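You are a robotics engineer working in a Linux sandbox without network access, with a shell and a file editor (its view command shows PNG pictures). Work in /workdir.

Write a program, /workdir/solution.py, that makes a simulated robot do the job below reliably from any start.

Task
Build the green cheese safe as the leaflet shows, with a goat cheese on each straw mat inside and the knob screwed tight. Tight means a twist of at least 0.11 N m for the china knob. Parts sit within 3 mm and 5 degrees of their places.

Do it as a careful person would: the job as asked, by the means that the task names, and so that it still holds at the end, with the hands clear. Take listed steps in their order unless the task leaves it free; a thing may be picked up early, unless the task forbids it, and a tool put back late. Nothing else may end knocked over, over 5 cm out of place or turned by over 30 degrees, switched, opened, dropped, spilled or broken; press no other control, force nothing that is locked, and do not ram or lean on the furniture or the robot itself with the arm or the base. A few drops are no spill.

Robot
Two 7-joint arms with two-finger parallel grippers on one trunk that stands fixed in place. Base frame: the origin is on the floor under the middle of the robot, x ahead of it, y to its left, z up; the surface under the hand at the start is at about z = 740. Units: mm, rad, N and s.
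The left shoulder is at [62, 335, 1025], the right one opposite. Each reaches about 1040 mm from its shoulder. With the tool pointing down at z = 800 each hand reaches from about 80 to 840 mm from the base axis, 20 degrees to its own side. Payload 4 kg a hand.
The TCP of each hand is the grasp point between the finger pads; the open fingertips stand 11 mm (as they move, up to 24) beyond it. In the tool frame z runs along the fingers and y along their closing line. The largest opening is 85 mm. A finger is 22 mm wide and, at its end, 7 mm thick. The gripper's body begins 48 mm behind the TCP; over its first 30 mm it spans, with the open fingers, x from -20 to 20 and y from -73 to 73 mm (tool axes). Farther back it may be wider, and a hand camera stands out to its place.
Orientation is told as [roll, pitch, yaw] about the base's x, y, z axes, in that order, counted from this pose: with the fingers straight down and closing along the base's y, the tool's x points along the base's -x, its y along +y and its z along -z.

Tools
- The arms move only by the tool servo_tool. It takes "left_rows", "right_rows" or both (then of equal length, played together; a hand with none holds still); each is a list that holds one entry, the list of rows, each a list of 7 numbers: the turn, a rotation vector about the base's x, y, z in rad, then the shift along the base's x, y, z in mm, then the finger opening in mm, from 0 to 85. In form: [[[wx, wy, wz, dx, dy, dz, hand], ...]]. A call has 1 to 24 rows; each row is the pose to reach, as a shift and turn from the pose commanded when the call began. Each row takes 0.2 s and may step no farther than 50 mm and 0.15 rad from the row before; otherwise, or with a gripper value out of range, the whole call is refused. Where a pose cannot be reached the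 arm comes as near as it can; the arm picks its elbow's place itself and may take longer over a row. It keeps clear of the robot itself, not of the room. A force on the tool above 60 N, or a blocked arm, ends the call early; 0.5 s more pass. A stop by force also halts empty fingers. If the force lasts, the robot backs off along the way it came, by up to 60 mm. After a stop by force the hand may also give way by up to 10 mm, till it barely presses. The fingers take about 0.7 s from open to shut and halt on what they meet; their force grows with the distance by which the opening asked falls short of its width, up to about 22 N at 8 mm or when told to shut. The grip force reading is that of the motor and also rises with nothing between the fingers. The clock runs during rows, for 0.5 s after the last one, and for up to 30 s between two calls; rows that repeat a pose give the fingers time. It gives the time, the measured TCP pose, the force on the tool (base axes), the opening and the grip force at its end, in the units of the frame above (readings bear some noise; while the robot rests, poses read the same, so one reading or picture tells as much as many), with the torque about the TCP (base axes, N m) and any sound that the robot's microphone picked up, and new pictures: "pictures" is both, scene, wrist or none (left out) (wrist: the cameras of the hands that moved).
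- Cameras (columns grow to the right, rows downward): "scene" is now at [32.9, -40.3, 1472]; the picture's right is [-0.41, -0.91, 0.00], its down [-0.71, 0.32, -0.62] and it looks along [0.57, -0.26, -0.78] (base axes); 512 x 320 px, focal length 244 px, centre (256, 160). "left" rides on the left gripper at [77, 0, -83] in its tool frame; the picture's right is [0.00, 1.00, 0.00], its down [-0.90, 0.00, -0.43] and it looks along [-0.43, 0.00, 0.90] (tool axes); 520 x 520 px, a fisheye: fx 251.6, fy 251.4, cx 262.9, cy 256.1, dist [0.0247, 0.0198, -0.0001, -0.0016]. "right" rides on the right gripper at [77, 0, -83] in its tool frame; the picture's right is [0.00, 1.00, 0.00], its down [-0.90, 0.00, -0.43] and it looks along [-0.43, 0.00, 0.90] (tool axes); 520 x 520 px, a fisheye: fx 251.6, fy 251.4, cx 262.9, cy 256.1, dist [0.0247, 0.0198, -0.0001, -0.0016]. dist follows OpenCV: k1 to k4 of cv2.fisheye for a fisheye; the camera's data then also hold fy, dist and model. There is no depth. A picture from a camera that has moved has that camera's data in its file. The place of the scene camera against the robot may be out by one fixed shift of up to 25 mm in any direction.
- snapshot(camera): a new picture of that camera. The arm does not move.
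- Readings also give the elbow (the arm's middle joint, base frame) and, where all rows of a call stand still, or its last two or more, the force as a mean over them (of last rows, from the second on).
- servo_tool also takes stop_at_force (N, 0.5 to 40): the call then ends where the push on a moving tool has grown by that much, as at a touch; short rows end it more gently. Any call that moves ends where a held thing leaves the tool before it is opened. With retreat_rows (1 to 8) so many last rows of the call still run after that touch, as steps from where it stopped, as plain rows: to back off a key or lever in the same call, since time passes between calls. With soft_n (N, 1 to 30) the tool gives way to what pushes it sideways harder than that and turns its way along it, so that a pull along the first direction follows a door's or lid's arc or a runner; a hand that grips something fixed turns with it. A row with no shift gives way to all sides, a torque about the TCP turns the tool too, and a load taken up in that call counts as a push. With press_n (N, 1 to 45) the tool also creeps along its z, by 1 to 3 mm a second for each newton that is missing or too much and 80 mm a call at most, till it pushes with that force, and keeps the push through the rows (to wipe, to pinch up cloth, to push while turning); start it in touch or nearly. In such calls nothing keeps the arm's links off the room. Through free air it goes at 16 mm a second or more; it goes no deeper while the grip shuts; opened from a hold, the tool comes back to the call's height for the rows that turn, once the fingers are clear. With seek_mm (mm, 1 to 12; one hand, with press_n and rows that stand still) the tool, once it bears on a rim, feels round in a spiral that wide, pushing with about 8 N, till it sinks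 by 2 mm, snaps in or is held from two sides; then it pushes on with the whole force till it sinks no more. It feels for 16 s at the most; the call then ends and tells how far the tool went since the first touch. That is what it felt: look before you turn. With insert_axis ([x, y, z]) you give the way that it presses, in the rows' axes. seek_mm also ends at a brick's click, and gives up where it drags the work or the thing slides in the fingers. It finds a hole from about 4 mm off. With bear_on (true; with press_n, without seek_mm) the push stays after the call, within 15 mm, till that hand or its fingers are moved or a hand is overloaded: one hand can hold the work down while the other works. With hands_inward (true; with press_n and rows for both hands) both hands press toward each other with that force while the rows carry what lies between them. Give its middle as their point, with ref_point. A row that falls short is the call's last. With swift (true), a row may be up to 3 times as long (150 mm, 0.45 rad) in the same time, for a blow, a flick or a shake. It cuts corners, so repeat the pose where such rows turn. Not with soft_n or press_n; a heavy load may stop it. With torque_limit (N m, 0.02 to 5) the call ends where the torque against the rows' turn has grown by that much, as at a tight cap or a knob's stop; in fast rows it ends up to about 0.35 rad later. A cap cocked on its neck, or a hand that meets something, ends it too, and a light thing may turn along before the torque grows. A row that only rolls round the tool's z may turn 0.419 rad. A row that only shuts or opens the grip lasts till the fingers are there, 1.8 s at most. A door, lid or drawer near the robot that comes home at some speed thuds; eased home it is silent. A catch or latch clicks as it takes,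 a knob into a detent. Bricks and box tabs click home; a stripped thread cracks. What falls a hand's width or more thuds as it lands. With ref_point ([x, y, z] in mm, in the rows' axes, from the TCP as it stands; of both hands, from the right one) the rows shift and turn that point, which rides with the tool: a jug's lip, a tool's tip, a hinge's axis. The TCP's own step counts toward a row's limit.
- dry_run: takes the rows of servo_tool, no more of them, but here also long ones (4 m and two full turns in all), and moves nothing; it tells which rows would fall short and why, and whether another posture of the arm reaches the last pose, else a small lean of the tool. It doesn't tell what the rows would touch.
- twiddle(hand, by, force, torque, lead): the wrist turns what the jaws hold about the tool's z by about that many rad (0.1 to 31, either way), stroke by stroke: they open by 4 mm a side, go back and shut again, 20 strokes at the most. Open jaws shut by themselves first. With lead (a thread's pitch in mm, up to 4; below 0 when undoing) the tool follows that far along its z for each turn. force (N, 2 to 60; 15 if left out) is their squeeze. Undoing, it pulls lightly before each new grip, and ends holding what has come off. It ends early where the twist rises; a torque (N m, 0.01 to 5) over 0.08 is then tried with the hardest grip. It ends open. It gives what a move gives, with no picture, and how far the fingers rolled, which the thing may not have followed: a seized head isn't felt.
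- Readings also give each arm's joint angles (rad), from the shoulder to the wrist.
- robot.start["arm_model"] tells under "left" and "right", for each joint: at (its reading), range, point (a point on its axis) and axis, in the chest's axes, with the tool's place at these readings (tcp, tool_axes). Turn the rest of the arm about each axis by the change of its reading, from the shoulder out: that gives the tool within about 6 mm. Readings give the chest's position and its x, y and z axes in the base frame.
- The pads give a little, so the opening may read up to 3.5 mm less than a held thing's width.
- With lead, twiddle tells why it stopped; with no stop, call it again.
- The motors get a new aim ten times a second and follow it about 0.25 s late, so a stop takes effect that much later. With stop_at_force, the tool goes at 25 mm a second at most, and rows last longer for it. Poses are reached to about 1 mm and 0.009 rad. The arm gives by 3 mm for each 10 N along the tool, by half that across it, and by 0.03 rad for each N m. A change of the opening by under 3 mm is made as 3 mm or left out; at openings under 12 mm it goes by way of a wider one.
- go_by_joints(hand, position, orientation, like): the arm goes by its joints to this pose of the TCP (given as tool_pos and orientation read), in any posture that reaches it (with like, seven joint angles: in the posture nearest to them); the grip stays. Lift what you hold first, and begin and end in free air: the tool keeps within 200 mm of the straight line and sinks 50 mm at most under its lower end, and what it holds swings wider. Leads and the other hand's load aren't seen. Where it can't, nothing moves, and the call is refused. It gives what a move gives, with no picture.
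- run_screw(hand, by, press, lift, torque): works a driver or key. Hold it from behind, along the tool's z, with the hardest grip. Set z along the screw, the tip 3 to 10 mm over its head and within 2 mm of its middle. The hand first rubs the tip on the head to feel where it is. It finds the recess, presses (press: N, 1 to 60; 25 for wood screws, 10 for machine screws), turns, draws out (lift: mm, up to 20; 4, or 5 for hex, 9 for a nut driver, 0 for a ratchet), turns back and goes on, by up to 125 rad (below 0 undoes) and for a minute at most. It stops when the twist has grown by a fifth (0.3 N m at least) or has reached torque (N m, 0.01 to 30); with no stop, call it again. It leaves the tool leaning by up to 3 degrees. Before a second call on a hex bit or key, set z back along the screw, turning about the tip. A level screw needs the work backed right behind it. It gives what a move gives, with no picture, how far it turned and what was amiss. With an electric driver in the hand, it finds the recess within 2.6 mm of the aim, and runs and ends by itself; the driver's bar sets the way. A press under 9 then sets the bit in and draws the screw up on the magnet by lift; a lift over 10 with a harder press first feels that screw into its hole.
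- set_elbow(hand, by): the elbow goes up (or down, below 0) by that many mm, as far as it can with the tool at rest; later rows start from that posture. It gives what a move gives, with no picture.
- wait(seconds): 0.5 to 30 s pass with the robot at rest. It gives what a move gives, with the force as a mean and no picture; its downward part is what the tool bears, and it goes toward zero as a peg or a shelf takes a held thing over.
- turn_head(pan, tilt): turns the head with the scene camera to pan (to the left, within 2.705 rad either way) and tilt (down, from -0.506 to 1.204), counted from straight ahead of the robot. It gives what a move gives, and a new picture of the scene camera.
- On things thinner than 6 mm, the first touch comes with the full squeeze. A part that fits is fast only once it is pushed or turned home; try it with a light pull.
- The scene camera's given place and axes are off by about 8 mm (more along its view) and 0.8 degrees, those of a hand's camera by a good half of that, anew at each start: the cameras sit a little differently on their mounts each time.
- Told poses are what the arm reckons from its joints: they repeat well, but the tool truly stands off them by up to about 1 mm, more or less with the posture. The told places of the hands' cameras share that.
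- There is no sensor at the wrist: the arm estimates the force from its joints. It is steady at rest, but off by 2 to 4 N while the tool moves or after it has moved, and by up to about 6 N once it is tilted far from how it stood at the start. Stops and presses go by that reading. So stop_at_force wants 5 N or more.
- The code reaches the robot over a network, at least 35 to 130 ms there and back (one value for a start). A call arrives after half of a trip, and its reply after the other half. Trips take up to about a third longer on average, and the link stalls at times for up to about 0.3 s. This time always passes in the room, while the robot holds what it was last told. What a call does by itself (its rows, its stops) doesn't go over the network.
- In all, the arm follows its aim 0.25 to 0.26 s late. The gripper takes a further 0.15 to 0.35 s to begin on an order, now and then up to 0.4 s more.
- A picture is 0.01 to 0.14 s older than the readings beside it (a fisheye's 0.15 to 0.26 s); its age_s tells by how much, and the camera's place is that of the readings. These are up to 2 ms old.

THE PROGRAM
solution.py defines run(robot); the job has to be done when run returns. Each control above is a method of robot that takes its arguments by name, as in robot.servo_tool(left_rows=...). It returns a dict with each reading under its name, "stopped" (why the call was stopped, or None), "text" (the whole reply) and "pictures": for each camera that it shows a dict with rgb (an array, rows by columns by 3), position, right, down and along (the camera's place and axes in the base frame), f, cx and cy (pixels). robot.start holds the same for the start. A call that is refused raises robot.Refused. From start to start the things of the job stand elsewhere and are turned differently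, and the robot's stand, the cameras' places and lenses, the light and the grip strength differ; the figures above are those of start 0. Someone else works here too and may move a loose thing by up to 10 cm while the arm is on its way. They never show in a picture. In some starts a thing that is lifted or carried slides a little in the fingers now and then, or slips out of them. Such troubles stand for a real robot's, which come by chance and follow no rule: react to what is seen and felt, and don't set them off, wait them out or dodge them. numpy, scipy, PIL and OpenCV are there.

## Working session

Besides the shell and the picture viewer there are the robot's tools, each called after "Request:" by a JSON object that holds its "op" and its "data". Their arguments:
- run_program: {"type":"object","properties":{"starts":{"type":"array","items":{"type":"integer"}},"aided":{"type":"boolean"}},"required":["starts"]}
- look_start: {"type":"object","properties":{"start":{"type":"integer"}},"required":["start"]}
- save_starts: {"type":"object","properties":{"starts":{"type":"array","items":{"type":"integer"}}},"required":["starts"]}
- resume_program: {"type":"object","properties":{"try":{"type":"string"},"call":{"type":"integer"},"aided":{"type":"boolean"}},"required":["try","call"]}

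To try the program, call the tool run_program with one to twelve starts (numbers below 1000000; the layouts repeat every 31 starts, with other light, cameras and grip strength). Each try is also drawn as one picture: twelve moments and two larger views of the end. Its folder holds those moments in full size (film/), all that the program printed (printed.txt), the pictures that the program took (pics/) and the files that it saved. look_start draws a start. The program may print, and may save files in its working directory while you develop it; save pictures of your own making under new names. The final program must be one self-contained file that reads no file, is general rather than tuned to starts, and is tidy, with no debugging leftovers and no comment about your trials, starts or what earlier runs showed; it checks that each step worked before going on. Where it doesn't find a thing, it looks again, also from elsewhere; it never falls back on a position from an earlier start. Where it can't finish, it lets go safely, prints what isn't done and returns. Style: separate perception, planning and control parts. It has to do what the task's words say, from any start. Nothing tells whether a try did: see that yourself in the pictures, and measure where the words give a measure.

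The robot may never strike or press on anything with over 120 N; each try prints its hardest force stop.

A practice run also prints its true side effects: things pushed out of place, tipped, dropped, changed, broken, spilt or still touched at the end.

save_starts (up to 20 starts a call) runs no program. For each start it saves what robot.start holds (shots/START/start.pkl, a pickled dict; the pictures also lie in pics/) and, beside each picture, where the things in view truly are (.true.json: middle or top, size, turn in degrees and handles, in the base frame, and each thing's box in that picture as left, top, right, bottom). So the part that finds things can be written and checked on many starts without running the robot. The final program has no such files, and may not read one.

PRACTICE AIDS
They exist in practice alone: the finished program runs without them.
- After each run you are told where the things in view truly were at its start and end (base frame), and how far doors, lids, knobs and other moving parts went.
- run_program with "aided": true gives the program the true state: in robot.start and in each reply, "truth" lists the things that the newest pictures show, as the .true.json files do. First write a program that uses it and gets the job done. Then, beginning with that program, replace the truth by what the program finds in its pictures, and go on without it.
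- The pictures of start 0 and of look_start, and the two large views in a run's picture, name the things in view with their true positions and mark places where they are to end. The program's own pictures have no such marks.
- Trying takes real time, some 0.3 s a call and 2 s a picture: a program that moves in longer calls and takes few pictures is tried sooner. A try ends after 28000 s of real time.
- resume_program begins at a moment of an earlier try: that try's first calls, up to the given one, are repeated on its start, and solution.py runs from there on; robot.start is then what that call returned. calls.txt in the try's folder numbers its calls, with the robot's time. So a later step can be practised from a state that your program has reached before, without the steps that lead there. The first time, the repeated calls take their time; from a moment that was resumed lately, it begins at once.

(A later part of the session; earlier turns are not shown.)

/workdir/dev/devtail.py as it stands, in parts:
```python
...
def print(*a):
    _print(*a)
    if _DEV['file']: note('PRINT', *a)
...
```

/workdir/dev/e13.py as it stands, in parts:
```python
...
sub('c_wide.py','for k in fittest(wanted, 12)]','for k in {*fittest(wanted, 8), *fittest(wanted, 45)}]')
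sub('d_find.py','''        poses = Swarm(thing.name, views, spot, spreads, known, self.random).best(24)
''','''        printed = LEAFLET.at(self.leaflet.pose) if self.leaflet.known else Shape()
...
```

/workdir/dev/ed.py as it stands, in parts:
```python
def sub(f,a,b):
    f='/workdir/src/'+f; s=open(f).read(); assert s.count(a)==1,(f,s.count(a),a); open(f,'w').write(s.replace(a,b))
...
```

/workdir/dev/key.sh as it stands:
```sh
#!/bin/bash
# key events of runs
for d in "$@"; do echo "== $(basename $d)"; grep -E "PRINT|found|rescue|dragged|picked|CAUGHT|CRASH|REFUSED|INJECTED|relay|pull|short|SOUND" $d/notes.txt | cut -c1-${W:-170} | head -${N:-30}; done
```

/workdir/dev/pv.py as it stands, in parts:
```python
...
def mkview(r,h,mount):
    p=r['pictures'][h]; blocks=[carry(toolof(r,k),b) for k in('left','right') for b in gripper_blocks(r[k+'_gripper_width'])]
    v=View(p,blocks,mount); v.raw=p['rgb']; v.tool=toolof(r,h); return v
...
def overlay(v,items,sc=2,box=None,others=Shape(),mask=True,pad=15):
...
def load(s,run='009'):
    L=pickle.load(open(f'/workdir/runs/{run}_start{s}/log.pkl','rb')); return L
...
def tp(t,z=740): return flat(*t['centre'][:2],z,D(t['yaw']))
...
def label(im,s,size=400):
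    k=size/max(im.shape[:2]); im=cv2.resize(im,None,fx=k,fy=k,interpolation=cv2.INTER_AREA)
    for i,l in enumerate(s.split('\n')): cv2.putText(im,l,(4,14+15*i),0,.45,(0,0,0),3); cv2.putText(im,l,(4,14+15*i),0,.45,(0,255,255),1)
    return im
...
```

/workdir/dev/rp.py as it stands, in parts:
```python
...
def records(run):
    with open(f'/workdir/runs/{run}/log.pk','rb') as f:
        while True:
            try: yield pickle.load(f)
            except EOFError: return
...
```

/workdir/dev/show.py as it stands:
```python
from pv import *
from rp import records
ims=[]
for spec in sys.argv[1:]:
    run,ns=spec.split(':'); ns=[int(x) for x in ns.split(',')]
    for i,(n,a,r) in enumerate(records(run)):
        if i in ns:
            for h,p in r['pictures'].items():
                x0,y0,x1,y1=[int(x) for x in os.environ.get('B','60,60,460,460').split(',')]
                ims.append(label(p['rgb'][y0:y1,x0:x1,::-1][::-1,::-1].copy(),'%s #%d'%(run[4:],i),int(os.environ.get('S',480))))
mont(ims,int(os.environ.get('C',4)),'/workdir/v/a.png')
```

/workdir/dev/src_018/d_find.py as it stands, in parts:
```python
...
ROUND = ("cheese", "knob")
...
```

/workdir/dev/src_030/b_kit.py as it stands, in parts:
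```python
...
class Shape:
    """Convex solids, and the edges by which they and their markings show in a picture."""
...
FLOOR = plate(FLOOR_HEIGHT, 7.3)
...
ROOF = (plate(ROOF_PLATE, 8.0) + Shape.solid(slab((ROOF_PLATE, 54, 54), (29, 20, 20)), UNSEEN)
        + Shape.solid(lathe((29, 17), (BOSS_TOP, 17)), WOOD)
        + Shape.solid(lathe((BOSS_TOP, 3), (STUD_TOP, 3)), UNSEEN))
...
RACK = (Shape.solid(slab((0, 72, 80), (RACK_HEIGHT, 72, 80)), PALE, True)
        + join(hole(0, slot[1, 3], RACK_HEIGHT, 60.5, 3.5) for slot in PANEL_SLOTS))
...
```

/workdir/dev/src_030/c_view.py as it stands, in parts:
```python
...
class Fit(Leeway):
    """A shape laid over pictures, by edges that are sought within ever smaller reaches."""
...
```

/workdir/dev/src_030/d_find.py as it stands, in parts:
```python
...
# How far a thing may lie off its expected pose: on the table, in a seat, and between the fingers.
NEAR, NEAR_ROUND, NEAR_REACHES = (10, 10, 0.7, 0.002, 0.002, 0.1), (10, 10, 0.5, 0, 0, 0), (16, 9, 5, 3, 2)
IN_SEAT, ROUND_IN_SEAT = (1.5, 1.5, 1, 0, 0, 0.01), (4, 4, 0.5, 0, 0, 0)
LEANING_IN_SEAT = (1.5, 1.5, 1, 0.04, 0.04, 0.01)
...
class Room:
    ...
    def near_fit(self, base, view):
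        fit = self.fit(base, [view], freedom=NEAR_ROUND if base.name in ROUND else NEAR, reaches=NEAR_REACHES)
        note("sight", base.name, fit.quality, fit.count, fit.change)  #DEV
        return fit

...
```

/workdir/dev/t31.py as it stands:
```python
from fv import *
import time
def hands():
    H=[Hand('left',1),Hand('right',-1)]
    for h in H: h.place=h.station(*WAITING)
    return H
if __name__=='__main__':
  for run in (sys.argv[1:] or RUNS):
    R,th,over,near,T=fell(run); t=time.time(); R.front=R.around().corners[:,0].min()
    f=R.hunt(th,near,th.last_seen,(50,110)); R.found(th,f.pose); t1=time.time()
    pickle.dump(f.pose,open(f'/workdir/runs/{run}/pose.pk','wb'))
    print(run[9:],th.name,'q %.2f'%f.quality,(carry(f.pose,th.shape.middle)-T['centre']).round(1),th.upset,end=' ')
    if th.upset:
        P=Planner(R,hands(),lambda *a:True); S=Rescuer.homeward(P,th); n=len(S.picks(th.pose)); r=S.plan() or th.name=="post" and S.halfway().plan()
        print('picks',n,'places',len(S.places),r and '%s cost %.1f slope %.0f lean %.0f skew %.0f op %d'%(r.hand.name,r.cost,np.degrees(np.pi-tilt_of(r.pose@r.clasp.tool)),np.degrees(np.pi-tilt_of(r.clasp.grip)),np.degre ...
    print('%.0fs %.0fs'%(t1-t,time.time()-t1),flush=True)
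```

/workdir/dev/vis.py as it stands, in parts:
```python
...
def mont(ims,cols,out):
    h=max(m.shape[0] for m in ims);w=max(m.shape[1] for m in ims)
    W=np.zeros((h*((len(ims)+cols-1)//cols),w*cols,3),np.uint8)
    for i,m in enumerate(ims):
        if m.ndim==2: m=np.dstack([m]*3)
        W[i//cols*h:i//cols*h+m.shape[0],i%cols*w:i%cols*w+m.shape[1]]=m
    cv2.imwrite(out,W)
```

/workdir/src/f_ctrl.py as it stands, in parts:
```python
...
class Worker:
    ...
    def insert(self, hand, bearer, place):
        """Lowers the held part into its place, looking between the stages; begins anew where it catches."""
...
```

```bash
cd /workdir/dev; cat pv.py rp.py; B=0,0,520,520 S=640 C=2 python3 show.py 029_start3710:168,173; cat ../src/c_view.py
```

```text
import sys,pickle,glob,json,os
sys.path.insert(0,'/workdir/dev')
note=lambda *a:None
for f in sorted(glob.glob('/workdir/src/*.py')): exec(compile(open(f).read(),f,'exec'))
from vis import mont
from reach import things
np.set_printoptions(precision=2,suppress=True,linewidth=170)
D=np.radians
CAM=frame((77,0,-83),Rotation.from_matrix(np.array([[0,1,0],[-.9026,0,-.4305],[-.4305,0,.9026]]).T).as_matrix())
def toolof(r,h): return frame(r[h+'_tool_pos'],Rotation.from_euler('xyz',r[h+'_orientation']).as_matrix()@TOOL_DOWN)
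def mkview(r,h,mount):
    p=r['pictures'][h]; blocks=[carry(toolof(r,k),b) for k in('left','right') for b in gripper_blocks(r[k+'_gripper_width'])]
    v=View(p,blocks,mount); v.raw=p['rgb']; v.tool=toolof(r,h); return v
def pk(f,mount,opening=None):
    r=pickle.load(open(f,'rb')); return mkview(r,list(r['pictures'])[0],mount,opening)
def overlay(v,items,sc=2,box=None,others=Shape(),mask=True,pad=15):
    im=cv2.resize(v.raw[:,:,::-1],None,fx=sc,fy=sc,interpolation=cv2.INTER_CUBIC); P=[]
    if mask:
        cs,_=cv2.findContours(cv2.resize(v.clear,None,fx=sc,fy=sc,interpolation=cv2.INTER_NEAREST),cv2.RETR_LIST,cv2.CHAIN_APPROX_NONE); cv2.drawContours(im,cs,-1,(255,120,0),1)
    for shape,pose in items:
        runs,cr=visible_runs(v,shape,pose,others)
        if not len(runs): continue
        a=v.project(carry(pose,runs[:,MIDDLE]-runs[:,SPAN]*.6)); b=v.project(carry(pose,runs[:,MIDDLE]+runs[:,SPAN]*.6)); P.append(a)
        for p,q,c in zip(a,b,cr): cv2.line(im,tuple((((p+.5)*sc-.5)*16).astype(int)),tuple((((q+.5)*sc-.5)*16).astype(int)),(255,0,0) if c else (255,0,255),1,cv2.LINE_AA,4)
    if isinstance(box,str) and P:
        P=np.vstack(P); box=np.clip(np.r_[P.min(0)-pad,P.max(0)+pad],0,520).astype(int)
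    if box is not None and not isinstance(box,str): im=im[int(box[1]*sc):int(box[3]*sc),int(box[0]*sc):int(box[2]*sc)]
    return im[::-1,::-1].copy()
def rectv(v,o,u,w,half,res=6,grid=5):
    hx,hy=half; a=np.arange(-hx*res,hx*res+1)/res; b=np.arange(-hy*res,hy*res+1)/res; A,B=np.meshgrid(a,b)
    X=np.array(o,float)+A[...,None]*np.array(u)+B[...,None]*np.array(w)
    im=cv2.remap(v.raw,v.project(X).astype(np.float32),None,cv2.INTER_CUBIC)[:,:,::-1].copy()
    for x in range(-(int(hx)//grid)*grid,int(hx)+1,grid):
        for y in range(-(int(hy)//grid)*grid,int(hy)+1,grid): cv2.circle(im,(int((x+hx)*res),int((y+hy)*res)),1,(255,0,255) if x and y else (0,0,255),-1)
    return im
def load(s,run='009'):
    L=pickle.load(open(f'/workdir/runs/{run}_start{s}/log.pkl','rb')); return L
def truths(L):
    T={}
    for tag,r in L:
        if tag.startswith('p_'): break
        for t in r.get('truth',[]): T[(t['name'],tuple(t['centre']))]=t
    G={}
    for (n,c),t in T.items(): G.setdefault(n,[]).append(t)
    return G
def tp(t,z=740): return flat(*t['centre'][:2],z,D(t['yaw']))
STARTS=(51,41,61,36,58,45,38,42,55,34)
def fits(*runs):
    return [e for r in runs for d in sorted(glob.glob(f'/workdir/runs/{r}')) if os.path.exists(d+'/fits.pk') for e in pickle.load(open(d+'/fits.pk','rb'))]
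def scene(e,key='state'):
    R=Room()
    for t,(n,b,p,built) in zip(R.things,e[key]):
        t.place,t.built=p,built; t.bearer=None if b is None else R.things[b] if isinstance(b,int) else Body(b[1],None,b[2])
    return R,R.things[e['thing']],([mkview(e['reply'],h,m) for h,m in zip(e['hands'],e['mounts'])] if 'hands' in e else [mkview(e['reply'],e['hand'],e['mount'])])
def label(im,s,size=400):
    k=size/max(im.shape[:2]); im=cv2.resize(im,None,fx=k,fy=k,interpolation=cv2.INTER_AREA)
    for i,l in enumerate(s.split('\n')): cv2.putText(im,l,(4,14+15*i),0,.45,(0,0,0),3); cv2.putText(im,l,(4,14+15*i),0,.45,(0,255,255),1)
    return im
def matchpic(v,shape,pose,others,sc=3,pad=25):
    im=overlay(v,[],sc=sc)[::-1,::-1].copy(); m=Match(v,shape,pose,others,2)
    if not len(m.points): return im[::-1,::-1].copy()
    P=v.project(carry(pose,m.points)); good=m.weight*np.exp(-.5*m.misses(pose)**2)
    for p,g,o in zip(P,good,m.outline): cv2.circle(im,tuple(((p+.5)*sc-.5).round().astype(int)),3 if o else 2,((0,200,0) if g>.6 else (0,220,255) if g>.3 else (0,0,255)) if o else (255,0,0),-1)
    b=np.clip(np.r_[P.min(0)-pad,P.max(0)+pad],0,520).astype(int)*sc
    return im[b[1]:b[3],b[0]:b[2]][::-1,::-1].copy()

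def upright(im,v,p):
    a,b=v.project([p,p+30*UP]); d=-(b-a); ang=np.degrees(np.arctan2(d[0],-d[1])); h,w=im.shape[:2]
    return cv2.warpAffine(im,cv2.getRotationMatrix2D((w/2,h/2),ang,1),(w,h),flags=cv2.INTER_CUBIC)
"""Replays a run with its own solution.py; collects every near look (kind, views, state)."""
import sys,pickle,os,types,io,contextlib
import numpy as np
def records(run):
    with open(f'/workdir/runs/{run}/log.pk','rb') as f:
        while True:
            try: yield pickle.load(f)
            except EOFError: return
class End(BaseException): pass
class Fake:
    class Refused(Exception): pass
    def __init__(s,run,g): s.it=records(run); s.start=next(s.it)[2]; s.g=g; s.last=s.start
    def __getattr__(s,name):
        def call(**a):
            try: n,args,r=next(s.it)
            except StopIteration: raise End()
            assert n==name,(n,name)
            s.g['_DEV']['n']+=1
            if isinstance(r,str): raise s.Refused(r)
            s.g['_DEV']['t']=r.get('time_s',0)
            if r.get('truth'): s.g['_DEV']['truth']=r['truth']
            s.last=r; return r
        return call
def collect(run):
    g={'__name__':'sol'}; exec(compile(open(f'/workdir/runs/{run}/solution.py').read(),'sol','exec'),g); out=[]; fk=Fake(run,g); R=g['Room']
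    def state(room): return [(t.name,None if t.bearer is None else room.things.index(t.bearer) if t.bearer in room.things else ('hand',t.bearer.name,t.bearer.pose.copy()),None if t.place is None else t.place.copy(),t.built) for t in room.things]
    def wrapm(name):
        f=getattr(R,name)
        def w(self,thing,views,*a,**k):
            if name=='sight_held': return f(self,thing,views,*a,**k)
            V=views if isinstance(views,list) else [views]
            hands=[[h for h in('left','right') if h in fk.last.get('pictures',{}) and np.allclose(fk.last['pictures'][h]['position'],v.told[:3,3])][0] for v in V]
            e=dict(kind=name,run=run,n=g['_DEV']['n'],thing=self.things.index(thing),name=thing.name,state=state(self),args=a,hands=hands,mounts=[v.mount.copy() for v in V],reply=fk.last)
            r=f(self,thing,views,*a,**k); e['result']=getattr(r,'name',r); e['after']=state(self); out.append(e); return r
        setattr(R,name,w)
    for m in('sight','settle','sight_held'): wrapm(m)
    try:
        with contextlib.redirect_stdout(io.StringIO()): g['_run'](fk)
    except End: pass
    except Exception as e: print('replay ended',repr(e))
    pickle.dump(out,open(f'/workdir/runs/{run}/fits.pk','wb')); return out
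if __name__=='__main__':
    for r in sys.argv[1:]: print(r,len(collect(r)),flush=True)
# =====================================================================================
# Perception
# =====================================================================================

CHANNELS = np.array([[1 / 3, 1 / 3, 1 / 3], [-1, 1, 0], [0, -1, 1]], np.float32)
LIGHT, GREENNESS, BLUENESS = range(3)
GAMMA, BLACK_LEVEL = 2.2, 4.0
EDGE_STEP, ANY_CONTRAST = 0.11, (0.4, 0.7, 0.7)
STRAY_COST, SEEN_WELL = 1.5, 0.52


def finger_length(opening):
    """How far the fingertips stand beyond the TCP; they swing on an arc as they shut."""
    return float(np.sqrt(57.15 ** 2 - (opening / 2 - 5) ** 2) - 32.4)


def gripper_blocks(opening):
    """The corners of blocks that enclose the palm, the links and the fingers, in the tool frame."""
    inner, tip = opening / 2, finger_length(opening)
    blocks = [slab((-90, 30, 42), (-54, 14, 36))]
    for side in (-1, 1):
        def corners(*levels):
            return np.array([(x, side * y, z) for z, wide, near, far in levels
                             for x in (-wide, wide) for y in (near, far)], float)
        blocks.append(corners((tip, 11, inner, inner + 7.5), (tip - 38, 11, inner, inner + 15)))
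        blocks.append(corners((tip - 38, 14, inner + 1, inner + 20), (tip - 48, 19.5, inner + 1, inner + 31),
                              (-70, 19.5, 10, 73)))
    return blocks


class View:
    """One picture from a hand's camera, with the blocks of the grippers in the room.

    Its mount is a shared record of that camera's error.
    """

    def __init__(self, picture, blocks, mount):
        axes = np.column_stack([picture["right"], picture["down"], picture["along"]])
        self.told = frame(picture["position"], Rotation.from_matrix(axes).as_matrix())
        self.blocks, self.mount = blocks, mount
        self.focus = np.array([picture["f"], picture["fy"]])
        self.centre = np.array([picture["cx"], picture["cy"]])
        self.lens = np.r_[np.asarray(picture["dist"])[::-1], 1.0]
        self.rgb = cv2.GaussianBlur((255 * (picture["rgb"] / 255) ** GAMMA).astype(np.float32), (0, 0), 0.6)
        self.planes = np.log(self.rgb + BLACK_LEVEL) @ CHANNELS.T / GAMMA
        self.clear = self.clear_pixels()

    @property
    def pose(self):
        return self.told @ twist(self.mount)

    def project(self, points, camera=None):
        camera = self.pose if camera is None else camera
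        local = (np.asarray(points, float) - camera[:3, 3]) @ camera[:3, :3]
        off_axis = np.hypot(local[..., 0], local[..., 1]) + 1e-9
        angle = np.arctan2(off_axis, local[..., 2])
        scale = angle * np.polyval(self.lens, angle ** 2) / off_axis
        return self.centre + self.focus * local[..., :2] * scale[..., None]

    def clear_pixels(self):
        """Where the picture shows the room, rather than a gripper or the rim of the lens."""
        clear = np.zeros(self.rgb.shape[:2], np.uint8)
        cv2.circle(clear, tuple(int(c) for c in self.centre), int(1.1 * self.focus[0]), 1, -1)
        clear[:3] = clear[-3:] = clear[:, :3] = clear[:, -3:] = 0
        gripper = np.zeros_like(clear)
        for block in self.blocks:
            if carry(inverse(self.pose), block)[:, 2].min() > 0:
                cv2.fillConvexPoly(gripper, cv2.convexHull(self.project(block).round().astype(np.int32)), 1)
        slack = 5 if self.mount.any() else 29
        return clear & (1 - cv2.dilate(gripper, np.ones((slack, slack), np.uint8)))

    @staticmethod
    def sample(image, pixels, how=cv2.INTER_LINEAR):
        """The image's values at a grid of pixel places."""
        return cv2.remap(image, pixels.astype(np.float32), None, how)

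    def shows(self, pixels):
        columns, rows = np.moveaxis(np.clip(pixels.round().astype(int), 0, min(self.clear.shape) - 1), -1, 0)
        return self.clear[rows, columns] > 0

    def colours(self, points, others):
        """The channels' values at points in the room, and which of these the view shows."""
        pixels = self.project(points)
        seen = self.shows(pixels) & ~hidden(points, self.pose[:3, 3], others.solids)
        return self.sample(self.planes, pixels[None])[0], seen


def hidden(points, eye, solids):
    """Which points lie behind one of the solids, as seen from the eye."""
    behind = np.zeros(len(points), bool)
    rays = points - eye
    for planes, _ in solids:
        outside = planes[:, :3] @ eye + planes[:, 3] + 0.25
        rate = rays @ planes[:, :3].T
        crossing = -outside / np.where(np.abs(rate) < 1e-9, 1e-9, rate)
        enter = np.where(rate < 0, crossing, 0).max(axis=1)
        leave = np.where(rate >= 0, crossing, 1).min(axis=1)
        behind |= enter < np.minimum(leave, 1)
    return behind


def visible_runs(view, shape, pose, others):
    """The runs of a shape that the view should show, and which of them are creases within its outline."""
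    eye = carry(inverse(pose), view.pose[:3, 3])
    runs = shape.runs
    sight = unit(eye - runs[:, MIDDLE])
    facing_a, facing_b = (np.sum(sight * runs[:, face], axis=1) for face in (FACE_A, FACE_B))
    crease = (facing_a > 0.15) & (facing_b > 0.15) & (runs[:, SHARP] > 0)
    keep = (facing_a * facing_b < 0) | crease
    runs, crease = runs[keep], crease[keep]
    if len(runs):
        places = carry(pose, runs[:, MIDDLE])
        keep = view.shows(view.project(places)) & ~hidden(runs[:, MIDDLE], eye, shape.solids)
        keep &= ~hidden(places, view.pose[:3, 3], others.solids)
        runs, crease = runs[keep], crease[keep]
    return runs, crease


def edge_profiles(view, runs, crease, pose, reach):
    """For each run: its pixel, its normal in the picture, and the strength of an edge at offsets along that."""
    camera = inverse(pose) @ view.pose
    middle = view.project(runs[:, MIDDLE], camera)
    span = view.project(runs[:, MIDDLE] + runs[:, SPAN], camera) - middle
    normal = unit(span[:, ::-1] * (1, -1))
    outward = view.project(runs[:, MIDDLE] + runs[:, OUTWARD], camera) - middle
    normal *= np.where(np.sum(outward * normal, axis=1) < 0, -1, 1)[:, None]
    offsets = np.arange(-reach - 1.5, reach + 1.6, 0.5)
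    across = middle[:, None] + offsets[:, None] * normal[:, None]
    colours = np.mean([view.sample(view.rgb, across + k * span[:, None]) for k in (-1, -0.5, 0, 0.5, 1)], axis=0)
    level = cv2.blur(colours, (17, 1), borderType=cv2.BORDER_REPLICATE)[:, 2:-2] + BLACK_LEVEL
    step = (colours[:, 4:] - colours[:, :-4]) / level @ CHANNELS.T
    cued = runs[:, CUE].any(axis=1) & ~crease
    strength = np.where(cued[:, None], np.einsum("ntc,nc->nt", step, runs[:, CUE]),
                        np.linalg.norm(step * ANY_CONTRAST, axis=2))
    strength *= view.shows(across[:, 2:-2]) * (np.linalg.norm(span, axis=1) > 0.25)[:, None]
    return middle, normal, offsets[2:-2], strength


class Match:
    """The edges that one view shows near those of a shape."""

    def __init__(self, view, shape, pose, others, reach):
        self.view = view
        runs, crease = visible_runs(view, shape, pose, others)
        if reach > 3:
            runs, crease = runs[~crease], crease[~crease]
        self.points, self.outline, self.weight = runs[:, MIDDLE], ~crease, np.zeros(len(runs))
        self.pixels = self.normal = np.zeros((len(runs), 2))
        if len(runs):
            middle, self.normal, offsets, strength = edge_profiles(view, runs, crease, pose, reach)
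            left, here, right = strength[:, :-2], strength[:, 1:-1], strength[:, 2:]
            peaks = (here >= left) & (here > right) & (here > 0.4 * EDGE_STEP)
            merit = peaks * here * np.exp(-0.5 * (offsets[1:-1] / reach) ** 2)
            best = (np.arange(len(runs)), merit.argmax(axis=1))
            bend = np.minimum(left[best] - 2 * here[best] + right[best], -1e-9)
            found = offsets[1:-1][best[1]] + np.clip(0.25 * (left[best] - right[best]) / bend, -0.25, 0.25)
            self.pixels = middle + found[:, None] * self.normal
            self.weight = peaks[best] * np.minimum(here[best] / EDGE_STEP, 1.0)

    def misses(self, pose, camera=None):
        """By how many pixels the shape's edges lie off the seen ones."""
        return np.sum((self.view.project(carry(pose, self.points), camera) - self.pixels) * self.normal, axis=1)


def robust_solve(misses, weight, start, spread, scale):
    """Least squares that discounts misses beyond the scale; the unknowns are expected within their spread of 0."""
    values = np.array(start, float)
    for _ in range(4):
        now = misses(values)
        slopes = np.column_stack([(misses(values + 1e-3 * step) - now) / 1e-3 for step in np.diag(spread)])
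        trust = weight / (1 + (now / scale) ** 2)
        normal = slopes.T @ (slopes * trust[:, None]) + np.eye(len(values))
        values -= spread * np.linalg.solve(normal, slopes.T @ (trust * now) + values / spread)
    return values, spread * np.sqrt(np.diag(np.linalg.inv(normal)))


class Leeway:
    """A pose that is known but roughly. `freedom` gives the spread of its shifts and turns about `pivot`."""

    def __init__(self, pose, freedom, pivot=None):
        self.free = np.flatnonzero(freedom)
        self.spread = np.array(freedom, float)[self.free]
        self.pivot = frame(pose[:3, 3]) if pivot is None else pivot
        self.local = inverse(self.pivot) @ pose
        self.pose, self.change, self.doubt = pose, 0 * self.spread, self.spread

    def posed(self, values):
        six = np.zeros(6)
        six[self.free] = values
        return self.pivot @ twist(six) @ self.local


class Fit(Leeway):
    """A shape laid over pictures, by edges that are sought within ever smaller reaches."""

    def __init__(self, views, shape, pose, freedom, others=Shape(), reaches=(8, 5, 3, 2), pivot=None, guess=0.0):
        super().__init__(pose, freedom, pivot)
        self.views, self.shape, self.others = views, shape, others

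        def misses(values):
            there = self.posed(values)
            return np.concatenate([match.misses(there) for match in matches])

        values = self.spread * guess
        for reach in reaches:
            matches = [Match(view, shape, self.posed(values), others, reach) for view in views]
            weight = np.concatenate([match.weight for match in matches])
            values, self.doubt = robust_solve(misses, weight, values, self.spread, 0.3 * reach)
        self.pose, self.change = self.posed(values), values
        outline = np.concatenate([match.outline for match in matches])
        agreement = weight * np.exp(-0.5 * misses(values) ** 2)
        self.count, self.support = int(outline.sum()), float(agreement[outline].sum())
        self.quality = self.support / max(self.count, 1)
        self.stray = STRAY_COST * np.log1p(np.sum((values / self.spread) ** 2))
        self.merit = agreement.sum() - self.stray
        self.shows = self.quality > SEEN_WELL and self.support > 6

    def match(self, shape=None):
        return Match(self.views[0], shape or self.shape, self.pose, self.others, 2)

    def guesses(self, reach, count):
        """Unlike values, in spreads, at which many edges within the reach would agree with the first view."""
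        view, pose = self.views[0], self.posed(0.0)
        runs, crease = visible_runs(view, self.shape, pose, self.others)
        if not len(runs):
            return []
        middle, normal, offsets, strength = edge_profiles(view, runs, crease, pose, reach)
        crests = (strength >= cv2.dilate(strength, np.ones((1, 7)))) * np.minimum(strength / EDGE_STEP, 1.0)
        crests = cv2.filter2D(crests, -1, np.exp(-0.5 * np.linspace(-2, 2, 13) ** 2)[None])
        slopes = [np.sum((view.project(carry(self.posed(step), runs[:, MIDDLE])) - middle) * normal, axis=1)
                  for step in np.diag(self.spread)]
        trials = np.random.default_rng(0).normal(size=(6000, len(slopes))) * 1.3
        shifts = trials @ slopes
        cells = np.clip(np.round(2 * (shifts - offsets[0])).astype(int), 0, len(offsets) - 1)
        votes = np.minimum(crests[np.arange(len(runs)), cells], 1.0).sum(axis=1)
        votes -= STRAY_COST * np.log1p(np.sum(trials ** 2, axis=1))
        found = []
        for _ in range(count):
            found.append(trials[votes.argmax()])
            votes[np.sqrt(np.mean((shifts - shifts[votes.argmax()]) ** 2, axis=1)) < 2.5] = -np.inf
        return found


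def near_fits(view, shape, pose, freedom, others, pivot=None):
    """Fits in one near view, from the expected pose and from guesses round it; the best first."""
    fit = functools.partial(Fit, [view], shape, pose, freedom, others, (3, 2, 2), pivot)
    expected = fit()
    return sorted([expected] + [fit(guess) for guess in expected.guesses(30, 4)], key=lambda each: -each.merit)


def adjust(ties):
    """Solves for things and cameras together; gives the share of the edges that then agree.

    A tie is a match with the leeway of its thing and the leeway of its camera's error.
    """
    leeways = list(dict.fromkeys(leeway for _, *pair in ties for leeway in pair))
    cuts = np.cumsum([len(leeway.spread) for leeway in leeways])[:-1]

    def misses(values):
        poses = {leeway: leeway.posed(part) for leeway, part in zip(leeways, np.split(values, cuts))}
        return np.concatenate([match.misses(poses[thing], match.view.pose @ poses[error])
                               for match, thing, error in ties])

    spread = np.concatenate([leeway.spread for leeway in leeways])
    values, weight = 0 * spread, np.concatenate([match.weight for match, _, _ in ties])
    for scale in (30, 4, 1):
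        values, doubt = robust_solve(misses, weight, values, spread, scale)
    for leeway, part, its_doubt in zip(leeways, np.split(values, cuts), np.split(doubt, cuts)):
        leeway.pose, leeway.change, leeway.doubt = leeway.posed(part), part, its_doubt
    return np.average(np.abs(misses(values)) < 1.5, weights=weight)


ON_TABLE = (20, 20, 0, 0, 0, 0.2)
ROUND_ON_TABLE = (20, 20, 0, 0, 0, 0)
ROUGHLY = (8, 8, 5, 0.015, 0.015, 0.05)
MOUNT_ERROR = (4, 4, 7, 0.007, 0.007, 0.007)


def calibrate(views, things):
    """Finds a camera's error on its mount from its views of things at rest, given as (shape, rough pose)."""
    error, ties = Leeway(np.eye(4), MOUNT_ERROR), []
    for shape, pose in things:
        leeway = Leeway(pose, ON_TABLE)
        fits = [Fit([view], shape, pose, ROUGHLY, reaches=(14, 9, 5, 3)) for view in views]
        ties += [(fit.match(), leeway, error) for fit in fits if fit.support > 30 and fit.quality > 0.5]
    if len(ties) < 3:
        return False
    agreement = adjust(ties)
    views[0].mount += error.change
    for view in views:
        view.clear = view.clear_pixels()
    note('calibrate', len(ties), error.change, error.doubt[:3], agreement)  #DEV
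    return error.doubt[:3].max() < 1.5 and agreement > 0.8
```

View /workdir/v/a.png

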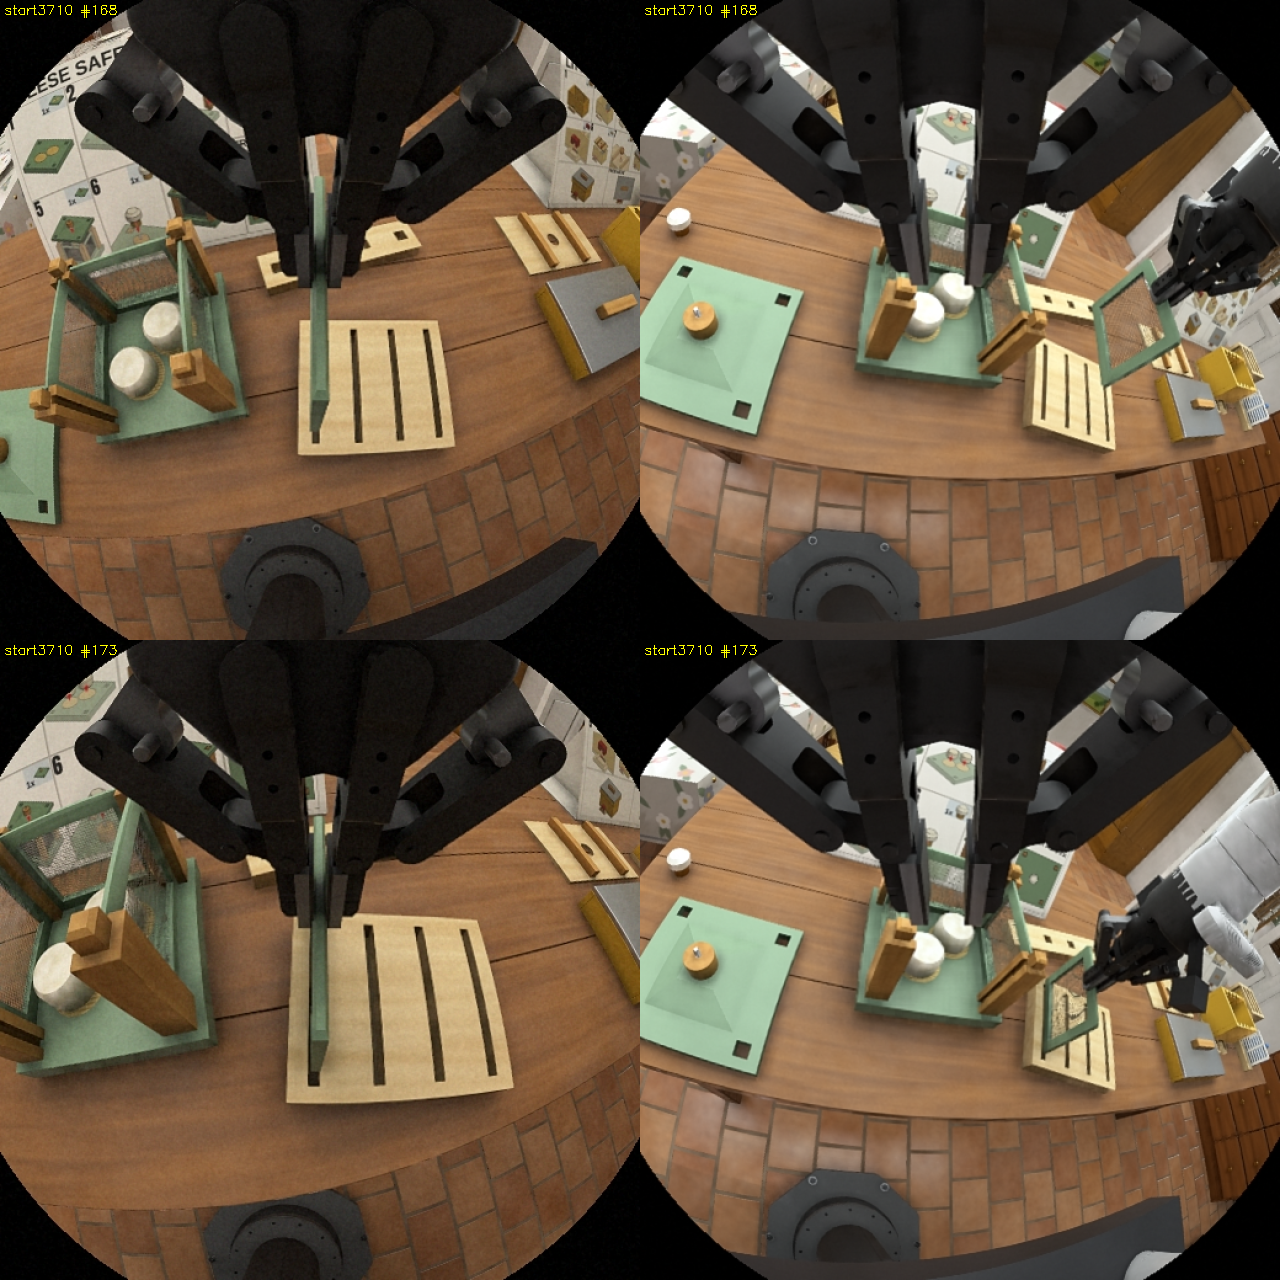

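```bash
cd /workdir/dev; cat > t40.py <<'E'
from pv import *
from rp import records
S=pickle.load(open('/workdir/runs/029_start3710/state138.pk','rb'))
for i,(n,a,r) in enumerate(records('029_start3710')):
    if i==168: break
print(S['mounts'])
T={t['name']:t for t in r['truth']}
rack=tp(T['panel holder']); floor=tp(T['cheese safe floor']); roof=tp(T['cheese safe roof'])
print(r['left_joint angles'],r['left_tool_pos'],r['left_orientation'])
ims=[]
for h in ('left','right'):
    v=mkview(r,h,S['mounts'][h])
    for nm,sh,p in(('rack',RACK,rack),('floor',FLOOR,floor),('roof',ROOF,roof)):
        for reach in (NEAR_REACHES,(3,2,2)):
            f=Fit([v],sh,p,NEAR,Shape(),reach); print(h,nm,reach,round(f.quality,2),f.count,f.change)
    ims.append(label(overlay(v,[(RACK,rack)],sc=5,box='a'),h,600))
mont(ims,2,'/workdir/v/a.png')
E
python3 t40.py; head -12 ../runs/029_start3710/notes.txt | cut -c1-200
```

```text
{'left': array([-2.19, -0.38,  3.1 , -0.01, -0.01, -0.  ]), 'right': array([ 2.64, -0.85, -9.86, -0.01, -0.01, -0.  ])}
[2.398, -0.667, 1.377, 2.053, 0.721, 0.874, 1.824] [384.7, 79.8, 1001.4] [-0.413, -0.145, 0.05]
left rack (16, 9, 5, 3, 2) 0.25 238 [ 5.77 -8.19  0.24 -0.   -0.    0.  ]
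left rack (3, 2, 2) 0.26 238 [-6.21 -6.16 -0.47 -0.    0.    0.  ]
left floor (16, 9, 5, 3, 2) 0.68 108 [ 2.3   0.13 -0.56  0.   -0.    0.01]
left floor (3, 2, 2) 0.55 109 [ 0.83  0.11 -0.4  -0.   -0.    0.01]
left roof (16, 9, 5, 3, 2) 0.97 135 [ 0.16  1.28 -0.04  0.   -0.    0.01]
left roof (3, 2, 2) 0.97 135 [ 0.16  1.28 -0.04  0.   -0.    0.01]
right rack (16, 9, 5, 3, 2) 0.16 238 [ 2.23  7.42  0.05 -0.   -0.    0.  ]
right rack (3, 2, 2) 0.12 238 [ 0.56 -1.27 -0.12 -0.   -0.   -0.  ]
right floor (16, 9, 5, 3, 2) 0.51 140 [ 0.44  0.3  -0.52  0.   -0.    0.01]
right floor (3, 2, 2) 0.51 140 [ 0.43  0.28 -0.53  0.   -0.    0.01]
right roof (16, 9, 5, 3, 2) 0.7 72 [ 0.38 -0.38  0.   -0.   -0.    0.01]
right roof (3, 2, 2) 0.71 72 [ 0.38 -0.42 -0.02 -0.   -0.    0.01]
0 0s start 3710 /workdir/runs/029_start3710
5 14s calibrate 10 [-2.19 -0.38 3.10 -0.005 -0.014 -0.002] [0.22 0.35 0.19] 0.96
5 14s calibrate 7 [2.64 -0.85 -9.86 -0.006 -0.006 -0.002] [0.25 0.49 0.27] 0.94
5 14s update roof [0.94 938 [3.95 -3.22 -0.012]]
5 14s update floor [0.84 1167 [0.35 4.96 -0.027]]
5 14s update rack None
5 14s update holder None
5 14s update leaflet None
5 14s update cheese None
5 14s update cheese None
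5 14s update knob None
5 14s search rack [[0.84 2474 452.0 -230.0 740.0] [0.59 2626 462.0 -189.0 740.0] [0.62 2123 443.0 -271.0 740.0] [0.45 2538 471.0 -148.0 740.0] [0.45 2548 475.0 -235.0 740.0]]
```

View /workdir/v/a.png

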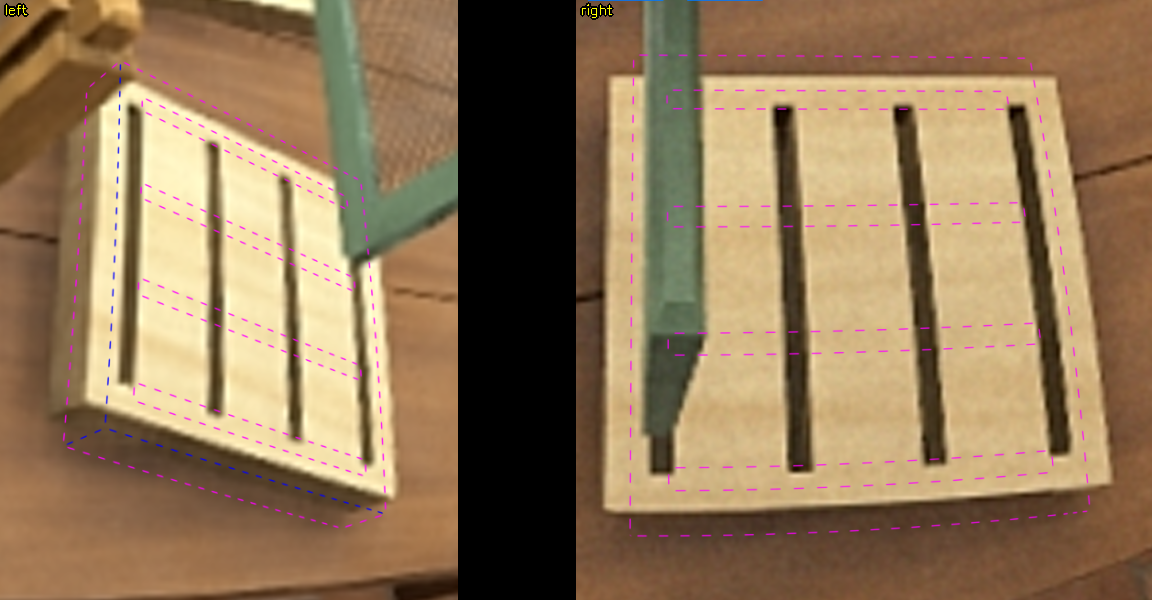

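```bash
cd /workdir/dev; sed -i "s/rack=tp(T\['panel holder'\])/rack=tp(T['panel holder'])@turned(QUARTER)/" t40.py; python3 t40.py | grep rack
```

```text
left rack (16, 9, 5, 3, 2) 0.74 238 [11.54 -1.5   0.04 -0.   -0.    0.  ]
left rack (3, 2, 2) 0.79 238 [-0.22  1.2   0.06 -0.   -0.    0.  ]
right rack (16, 9, 5, 3, 2) 0.87 238 [-0.08 -0.24  0.41 -0.   -0.    0.  ]
right rack (3, 2, 2) 0.87 238 [-0.08 -0.24  0.41 -0.   -0.    0.  ]
```

View /workdir/v/a.png

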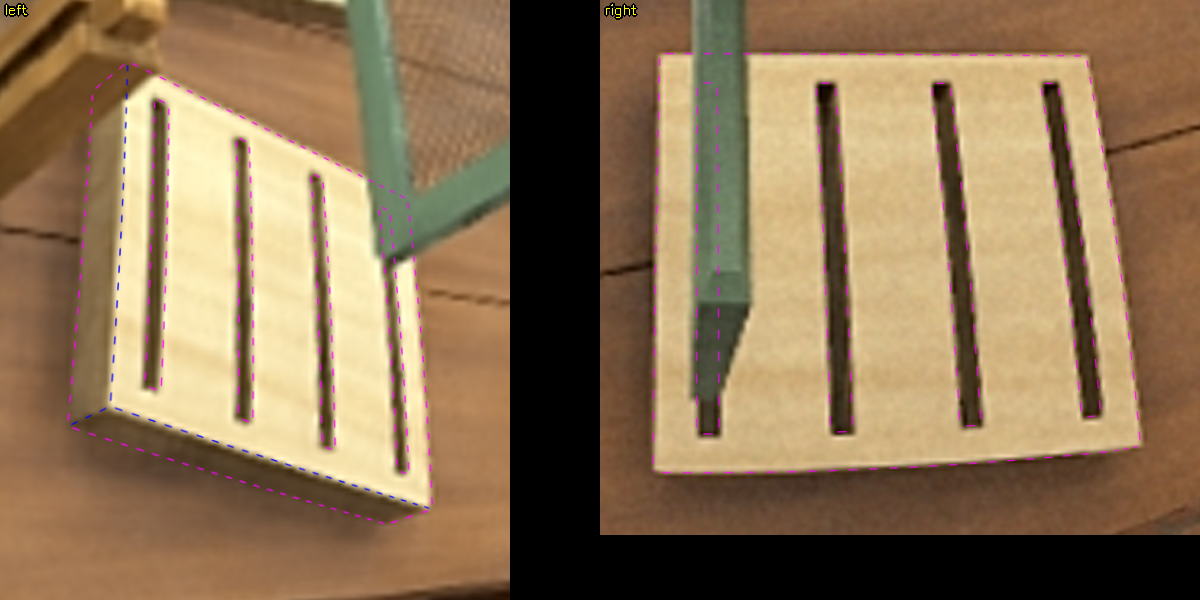

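```bash
cd /workdir; cat dev/ed.py; cat > /tmp/e1.py <<'E'
import sys; sys.path.insert(0,'/workdir/dev')
from ed import *
sub('d_find.py','''        fit = self.fit(base, [view], freedom=NEAR_ROUND if base.name in ROUND else NEAR, reaches=NEAR_REACHES)
''','''        freedom = NEAR_ROUND if base.name in ROUND else NEAR
        fit = max((self.fit(base, [view], freedom=freedom, reaches=reaches) for reaches in NEAR_REACHES),
                  key=lambda each: each.merit)
''')
sub('d_find.py','''NEAR, NEAR_ROUND, NEAR_REACHES = (10, 10, 0.7, 0.002, 0.002, 0.1), (10, 10, 0.5, 0, 0, 0), (16, 9, 5, 3, 2)
''','''NEAR, NEAR_ROUND = (10, 10, 0.7, 0.002, 0.002, 0.1), (10, 10, 0.5, 0, 0, 0)
NEAR_REACHES = [(16, 9, 5, 3, 2), (4, 3, 2)]
''')
E
python3 /tmp/e1.py; cat dev/t28.py | head -30; grep -l "slipped out" runs/*/printed.txt | xargs -n1 dirname | while read d; do s=${d##*start}; if [ $s -lt 1000 ]; then echo $d $(grep -m3 -E "slipped out" $d/printed.txt | tr '\n' ' ') $(grep -m2 -E " found " $d/notes.txt 2>/dev/null| cut -c1-90| tr '\n' ' '); fi; done
```

```text
def sub(f,a,b):
    f='/workdir/src/'+f; s=open(f).read(); assert s.count(a)==1,(f,s.count(a),a); open(f,'w').write(s.replace(a,b))
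def cut(f,a,b,new):
    f='/workdir/src/'+f; s=open(f).read(); i=s.index(a); j=s.index(b,i+1) if b else len(s); open(f,'w').write(s[:i]+new+s[j:])
from pv import *
from rp import records
for d in sorted(glob.glob('/workdir/runs/'+sys.argv[1])):
    if not os.path.exists(d+'/log.pk'): continue
    run=os.path.basename(d); t0=0; p0=None; pend=None; prev=None; k=0
    for i,(n,a,r) in enumerate(records(run)):
        if isinstance(r,str) or n=='dry_run': continue
        for h in('left','right'):
            rows=a.get(h+'_rows')
            if rows and len(rows[0])==4 and abs(rows[0][-1][5]-22)<.1: t0=prev['time_s']; p0=prev[h+'_tool_pos']; k+=1
        if r.get('stopped') and 'left the tool' in r['stopped']:
            h='left' if '(left' in r['stopped'] or ('left_rows' in a and 'right_rows' not in a) else 'right'
            print(run,i,'take',k,'t since take %.1f'%(r['time_s']-t0),'from',p0,'at',r[h+'_tool_pos'],'w',prev[h+'_gripper_width'],r[h+'_gripper_width'],r['stopped'][:22],'rows',len(a[h+'_rows'][0]), [l for l in r['text'].split('\n') if 'sound' in l or 'thud' in l]); pend=3
        if pend and r.get('truth') and r.get('pictures'):
            T=[t for t in r['truth'] if t['tilt']>3 and 'leaflet' not in t['name']]
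            if T: print('     ',[(t['name'],t['centre'],t['tilt']) for t in T]); pend=0
            else: pend-=1
        prev=r
    print(run,'takes',k)
runs/011_start76 Looking again: the panel slipped out of the hand Not done: the panel slipped out of the hand
runs/011_start95 Looking again: the roof slipped out of the hand
runs/014_start64 Hitch: the cheese slipped out of the hand Hitch: the panel slipped out of the hand
runs/014_start95 Hitch: the panel slipped out of the hand
runs/015_start103 Hitch: the cheese slipped out of the hand Hitch: the panel slipped out of the hand
runs/025_start117 Hitch: the panel slipped out of the hand 144 304s found True None 89.7 <panel 540,-231,765 err -0.4,-0.4,-1.6 y-0 t90> 162 350s found True None 89.8 <panel 539,-231,767 err -0.7,-0.3,-0.5 y-0 t90>
```

```bash
cd /workdir; N=14 W=150 bash dev/key.sh runs/029_start3508 runs/029_start3007; cd dev; cat t35.py | head -30; B=60,60,460,460 S=450 C=3 python3 show.py 029_start3508:135,137,139 029_start3007:190,192,194
```

```text
== 029_start3508
42 102s CAUGHT post 1
47 110s CAUGHT post 2
52 122s pull [-79.9 3.05 0.000] 56.8
125 262s INJECTED [left 8 8]
126 265s PRINT Hitch: the panel slipped out of the hand
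142 295s found True None 89.8 <panel 509,-49,772 err 0.6,1.8,-1.3 y0 t90>
142 295s PRINT Hitch: no hand gets at the fallen panel
158 331s found True None 89.3 <panel 509,-49,772 err 0.7,1.9,-0.9 y-0 t90>
158 331s PRINT Hitch: no hand gets at the fallen panel
175 372s found True None 89.9 <panel 509,-49,772 err 0.5,2.0,-1.0 y0 t90>
175 372s PRINT Hitch: no hand gets at the fallen panel
192 410s found True None 89.4 <panel 509,-49,772 err 0.6,1.8,-1.0 y-0 t90>
192 410s PRINT Hitch: no hand gets at the fallen panel
209 451s found True None 89.9 <panel 508,-49,772 err 0.2,2.0,-0.9 y0 t90>
== 029_start3007
92 207s INJECTED [right 7 11]
92 211s SOUND [heard: thud]
93 212s PRINT Hitch: the panel slipped out of the hand
181 428s PRINT Hitch: a part for the floor, or the floor itself, was not found
200 471s found True None 89.2 <panel 667,-293,786 err 1.3,-0.2,0.0 y-0 t90>
200 471s PRINT Hitch: no hand gets at the fallen panel
215 513s found True None 89.9 <panel 666,-293,786 err 0.4,0.1,-0.1 y0 t90>
215 513s PRINT Hitch: no hand gets at the fallen panel
231 560s found True None 89.1 <panel 667,-293,786 err 1.2,0.3,0.3 y-0 t90>
231 560s PRINT Hitch: no hand gets at the fallen panel
246 600s found True None 89.8 <panel 666,-293,786 err 0.5,0.4,0.3 y0 t90>
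246 600s PRINT Hitch: no hand gets at the fallen panel
262 646s found True None 89.3 <panel 667,-293,786 err 1.1,0.2,0.1 y-0 t90>
262 646s PRINT Hitch: no hand gets at the fallen panel
from t31 import *
def plot(R,th,extra=(),c=None,sc=1.2,size=480):
    im=np.full((size,size,3),255,np.uint8); c=carry(th.pose,th.shape.middle) if c is None else c
    P=lambda p:(size/2-(p-c)[...,1::-1]*sc).round().astype(np.int32)
    for _,k in R.around(th).solids: g=int(np.clip(220-(k[:,2].max()-740)*1.3,0,255)); cv2.polylines(im,[cv2.convexHull(P(k))],True,(g,g,g))
    cv2.polylines(im,[cv2.convexHull(P(carry(th.pose,th.shape.corners)))],True,(0,150,0),2)
    for pts,col in extra: cv2.polylines(im,[cv2.convexHull(P(pts))],True,col,1)
    return im
def state(run):
    R,th,over,near,T=fell(run); R.front=R.around().corners[:,0].min(); R.found(th,pickle.load(open(f'/workdir/runs/{run}/pose.pk','rb'))); return R,th
if __name__=='__main__':
    R,th=state('017_start1104'); P=Planner(R,hands(),lambda *a:True); rel=P.relief(th); out=[]
    for L in likenesses('post'):
        for c in clasps('post'):
            t=th.pose@L@c.tool; s=np.pi-tilt_of(t)
            if s<STEEPEST:
                pts=carry(t,gripper_skin(c.opening,26)); cells=rel.cells(pts); rel.depth(pts,2); d=rel.maps[2][cells[:,0],cells[:,1]]-pts[:,2]; k=d.argmax()
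                out.append((d[k].round(1),round(np.degrees(s)),gripper_skin(c.opening,26)[k].round().tolist(),pts[k].round().tolist()))
    for o in sorted(out)[:8]: print(o)
    ims=[plot(R,th)]; R,th=state('018_start1708'); ims.append(plot(R,th)); mont(ims,2,'/workdir/v/a.png')
```

View /workdir/v/a.png

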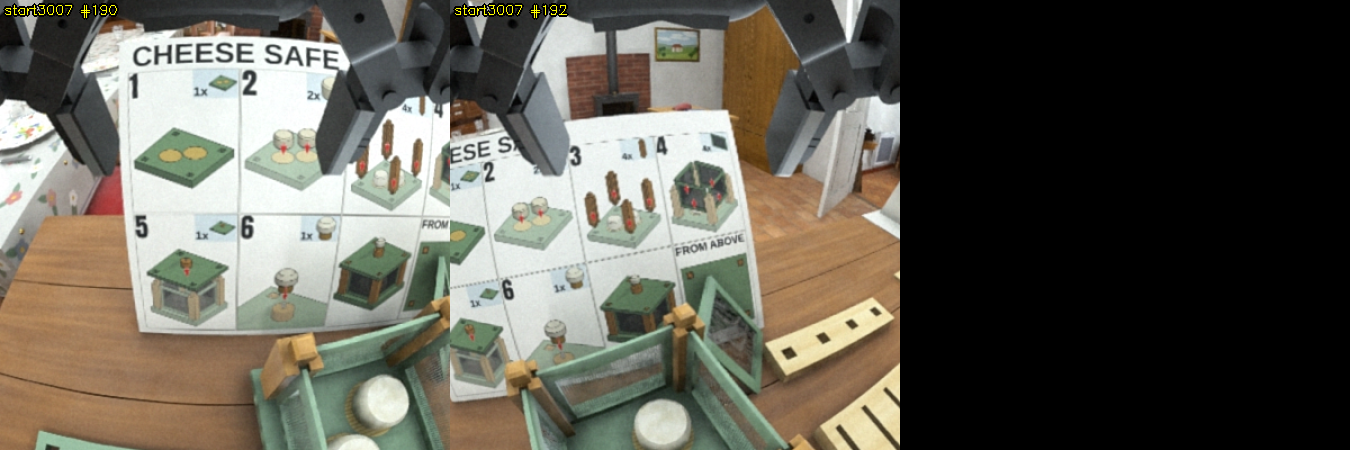

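```bash
cd /workdir/dev; cat > lp.py <<'E'
from rp import *
run,a,b=sys.argv[1],int(sys.argv[2]),int(sys.argv[3])
print([i for i,(n,_,r) in enumerate(records(run)) if a<=i<=b and not isinstance(r,str) and r.get('pictures')])
E
python3 lp.py 029_start3508 126 142; python3 lp.py 029_start3007 181 215; B=90,90,430,430 S=450 C=3 python3 show.py 029_start3508:132,134,136 029_start3007:196,198,200
```

```text
[127, 128, 129, 132, 134, 136, 138, 140, 142]
[181, 183, 184, 185, 188, 190, 192, 195, 198, 200, 201, 202, 203, 206, 209, 211, 213, 215]
```

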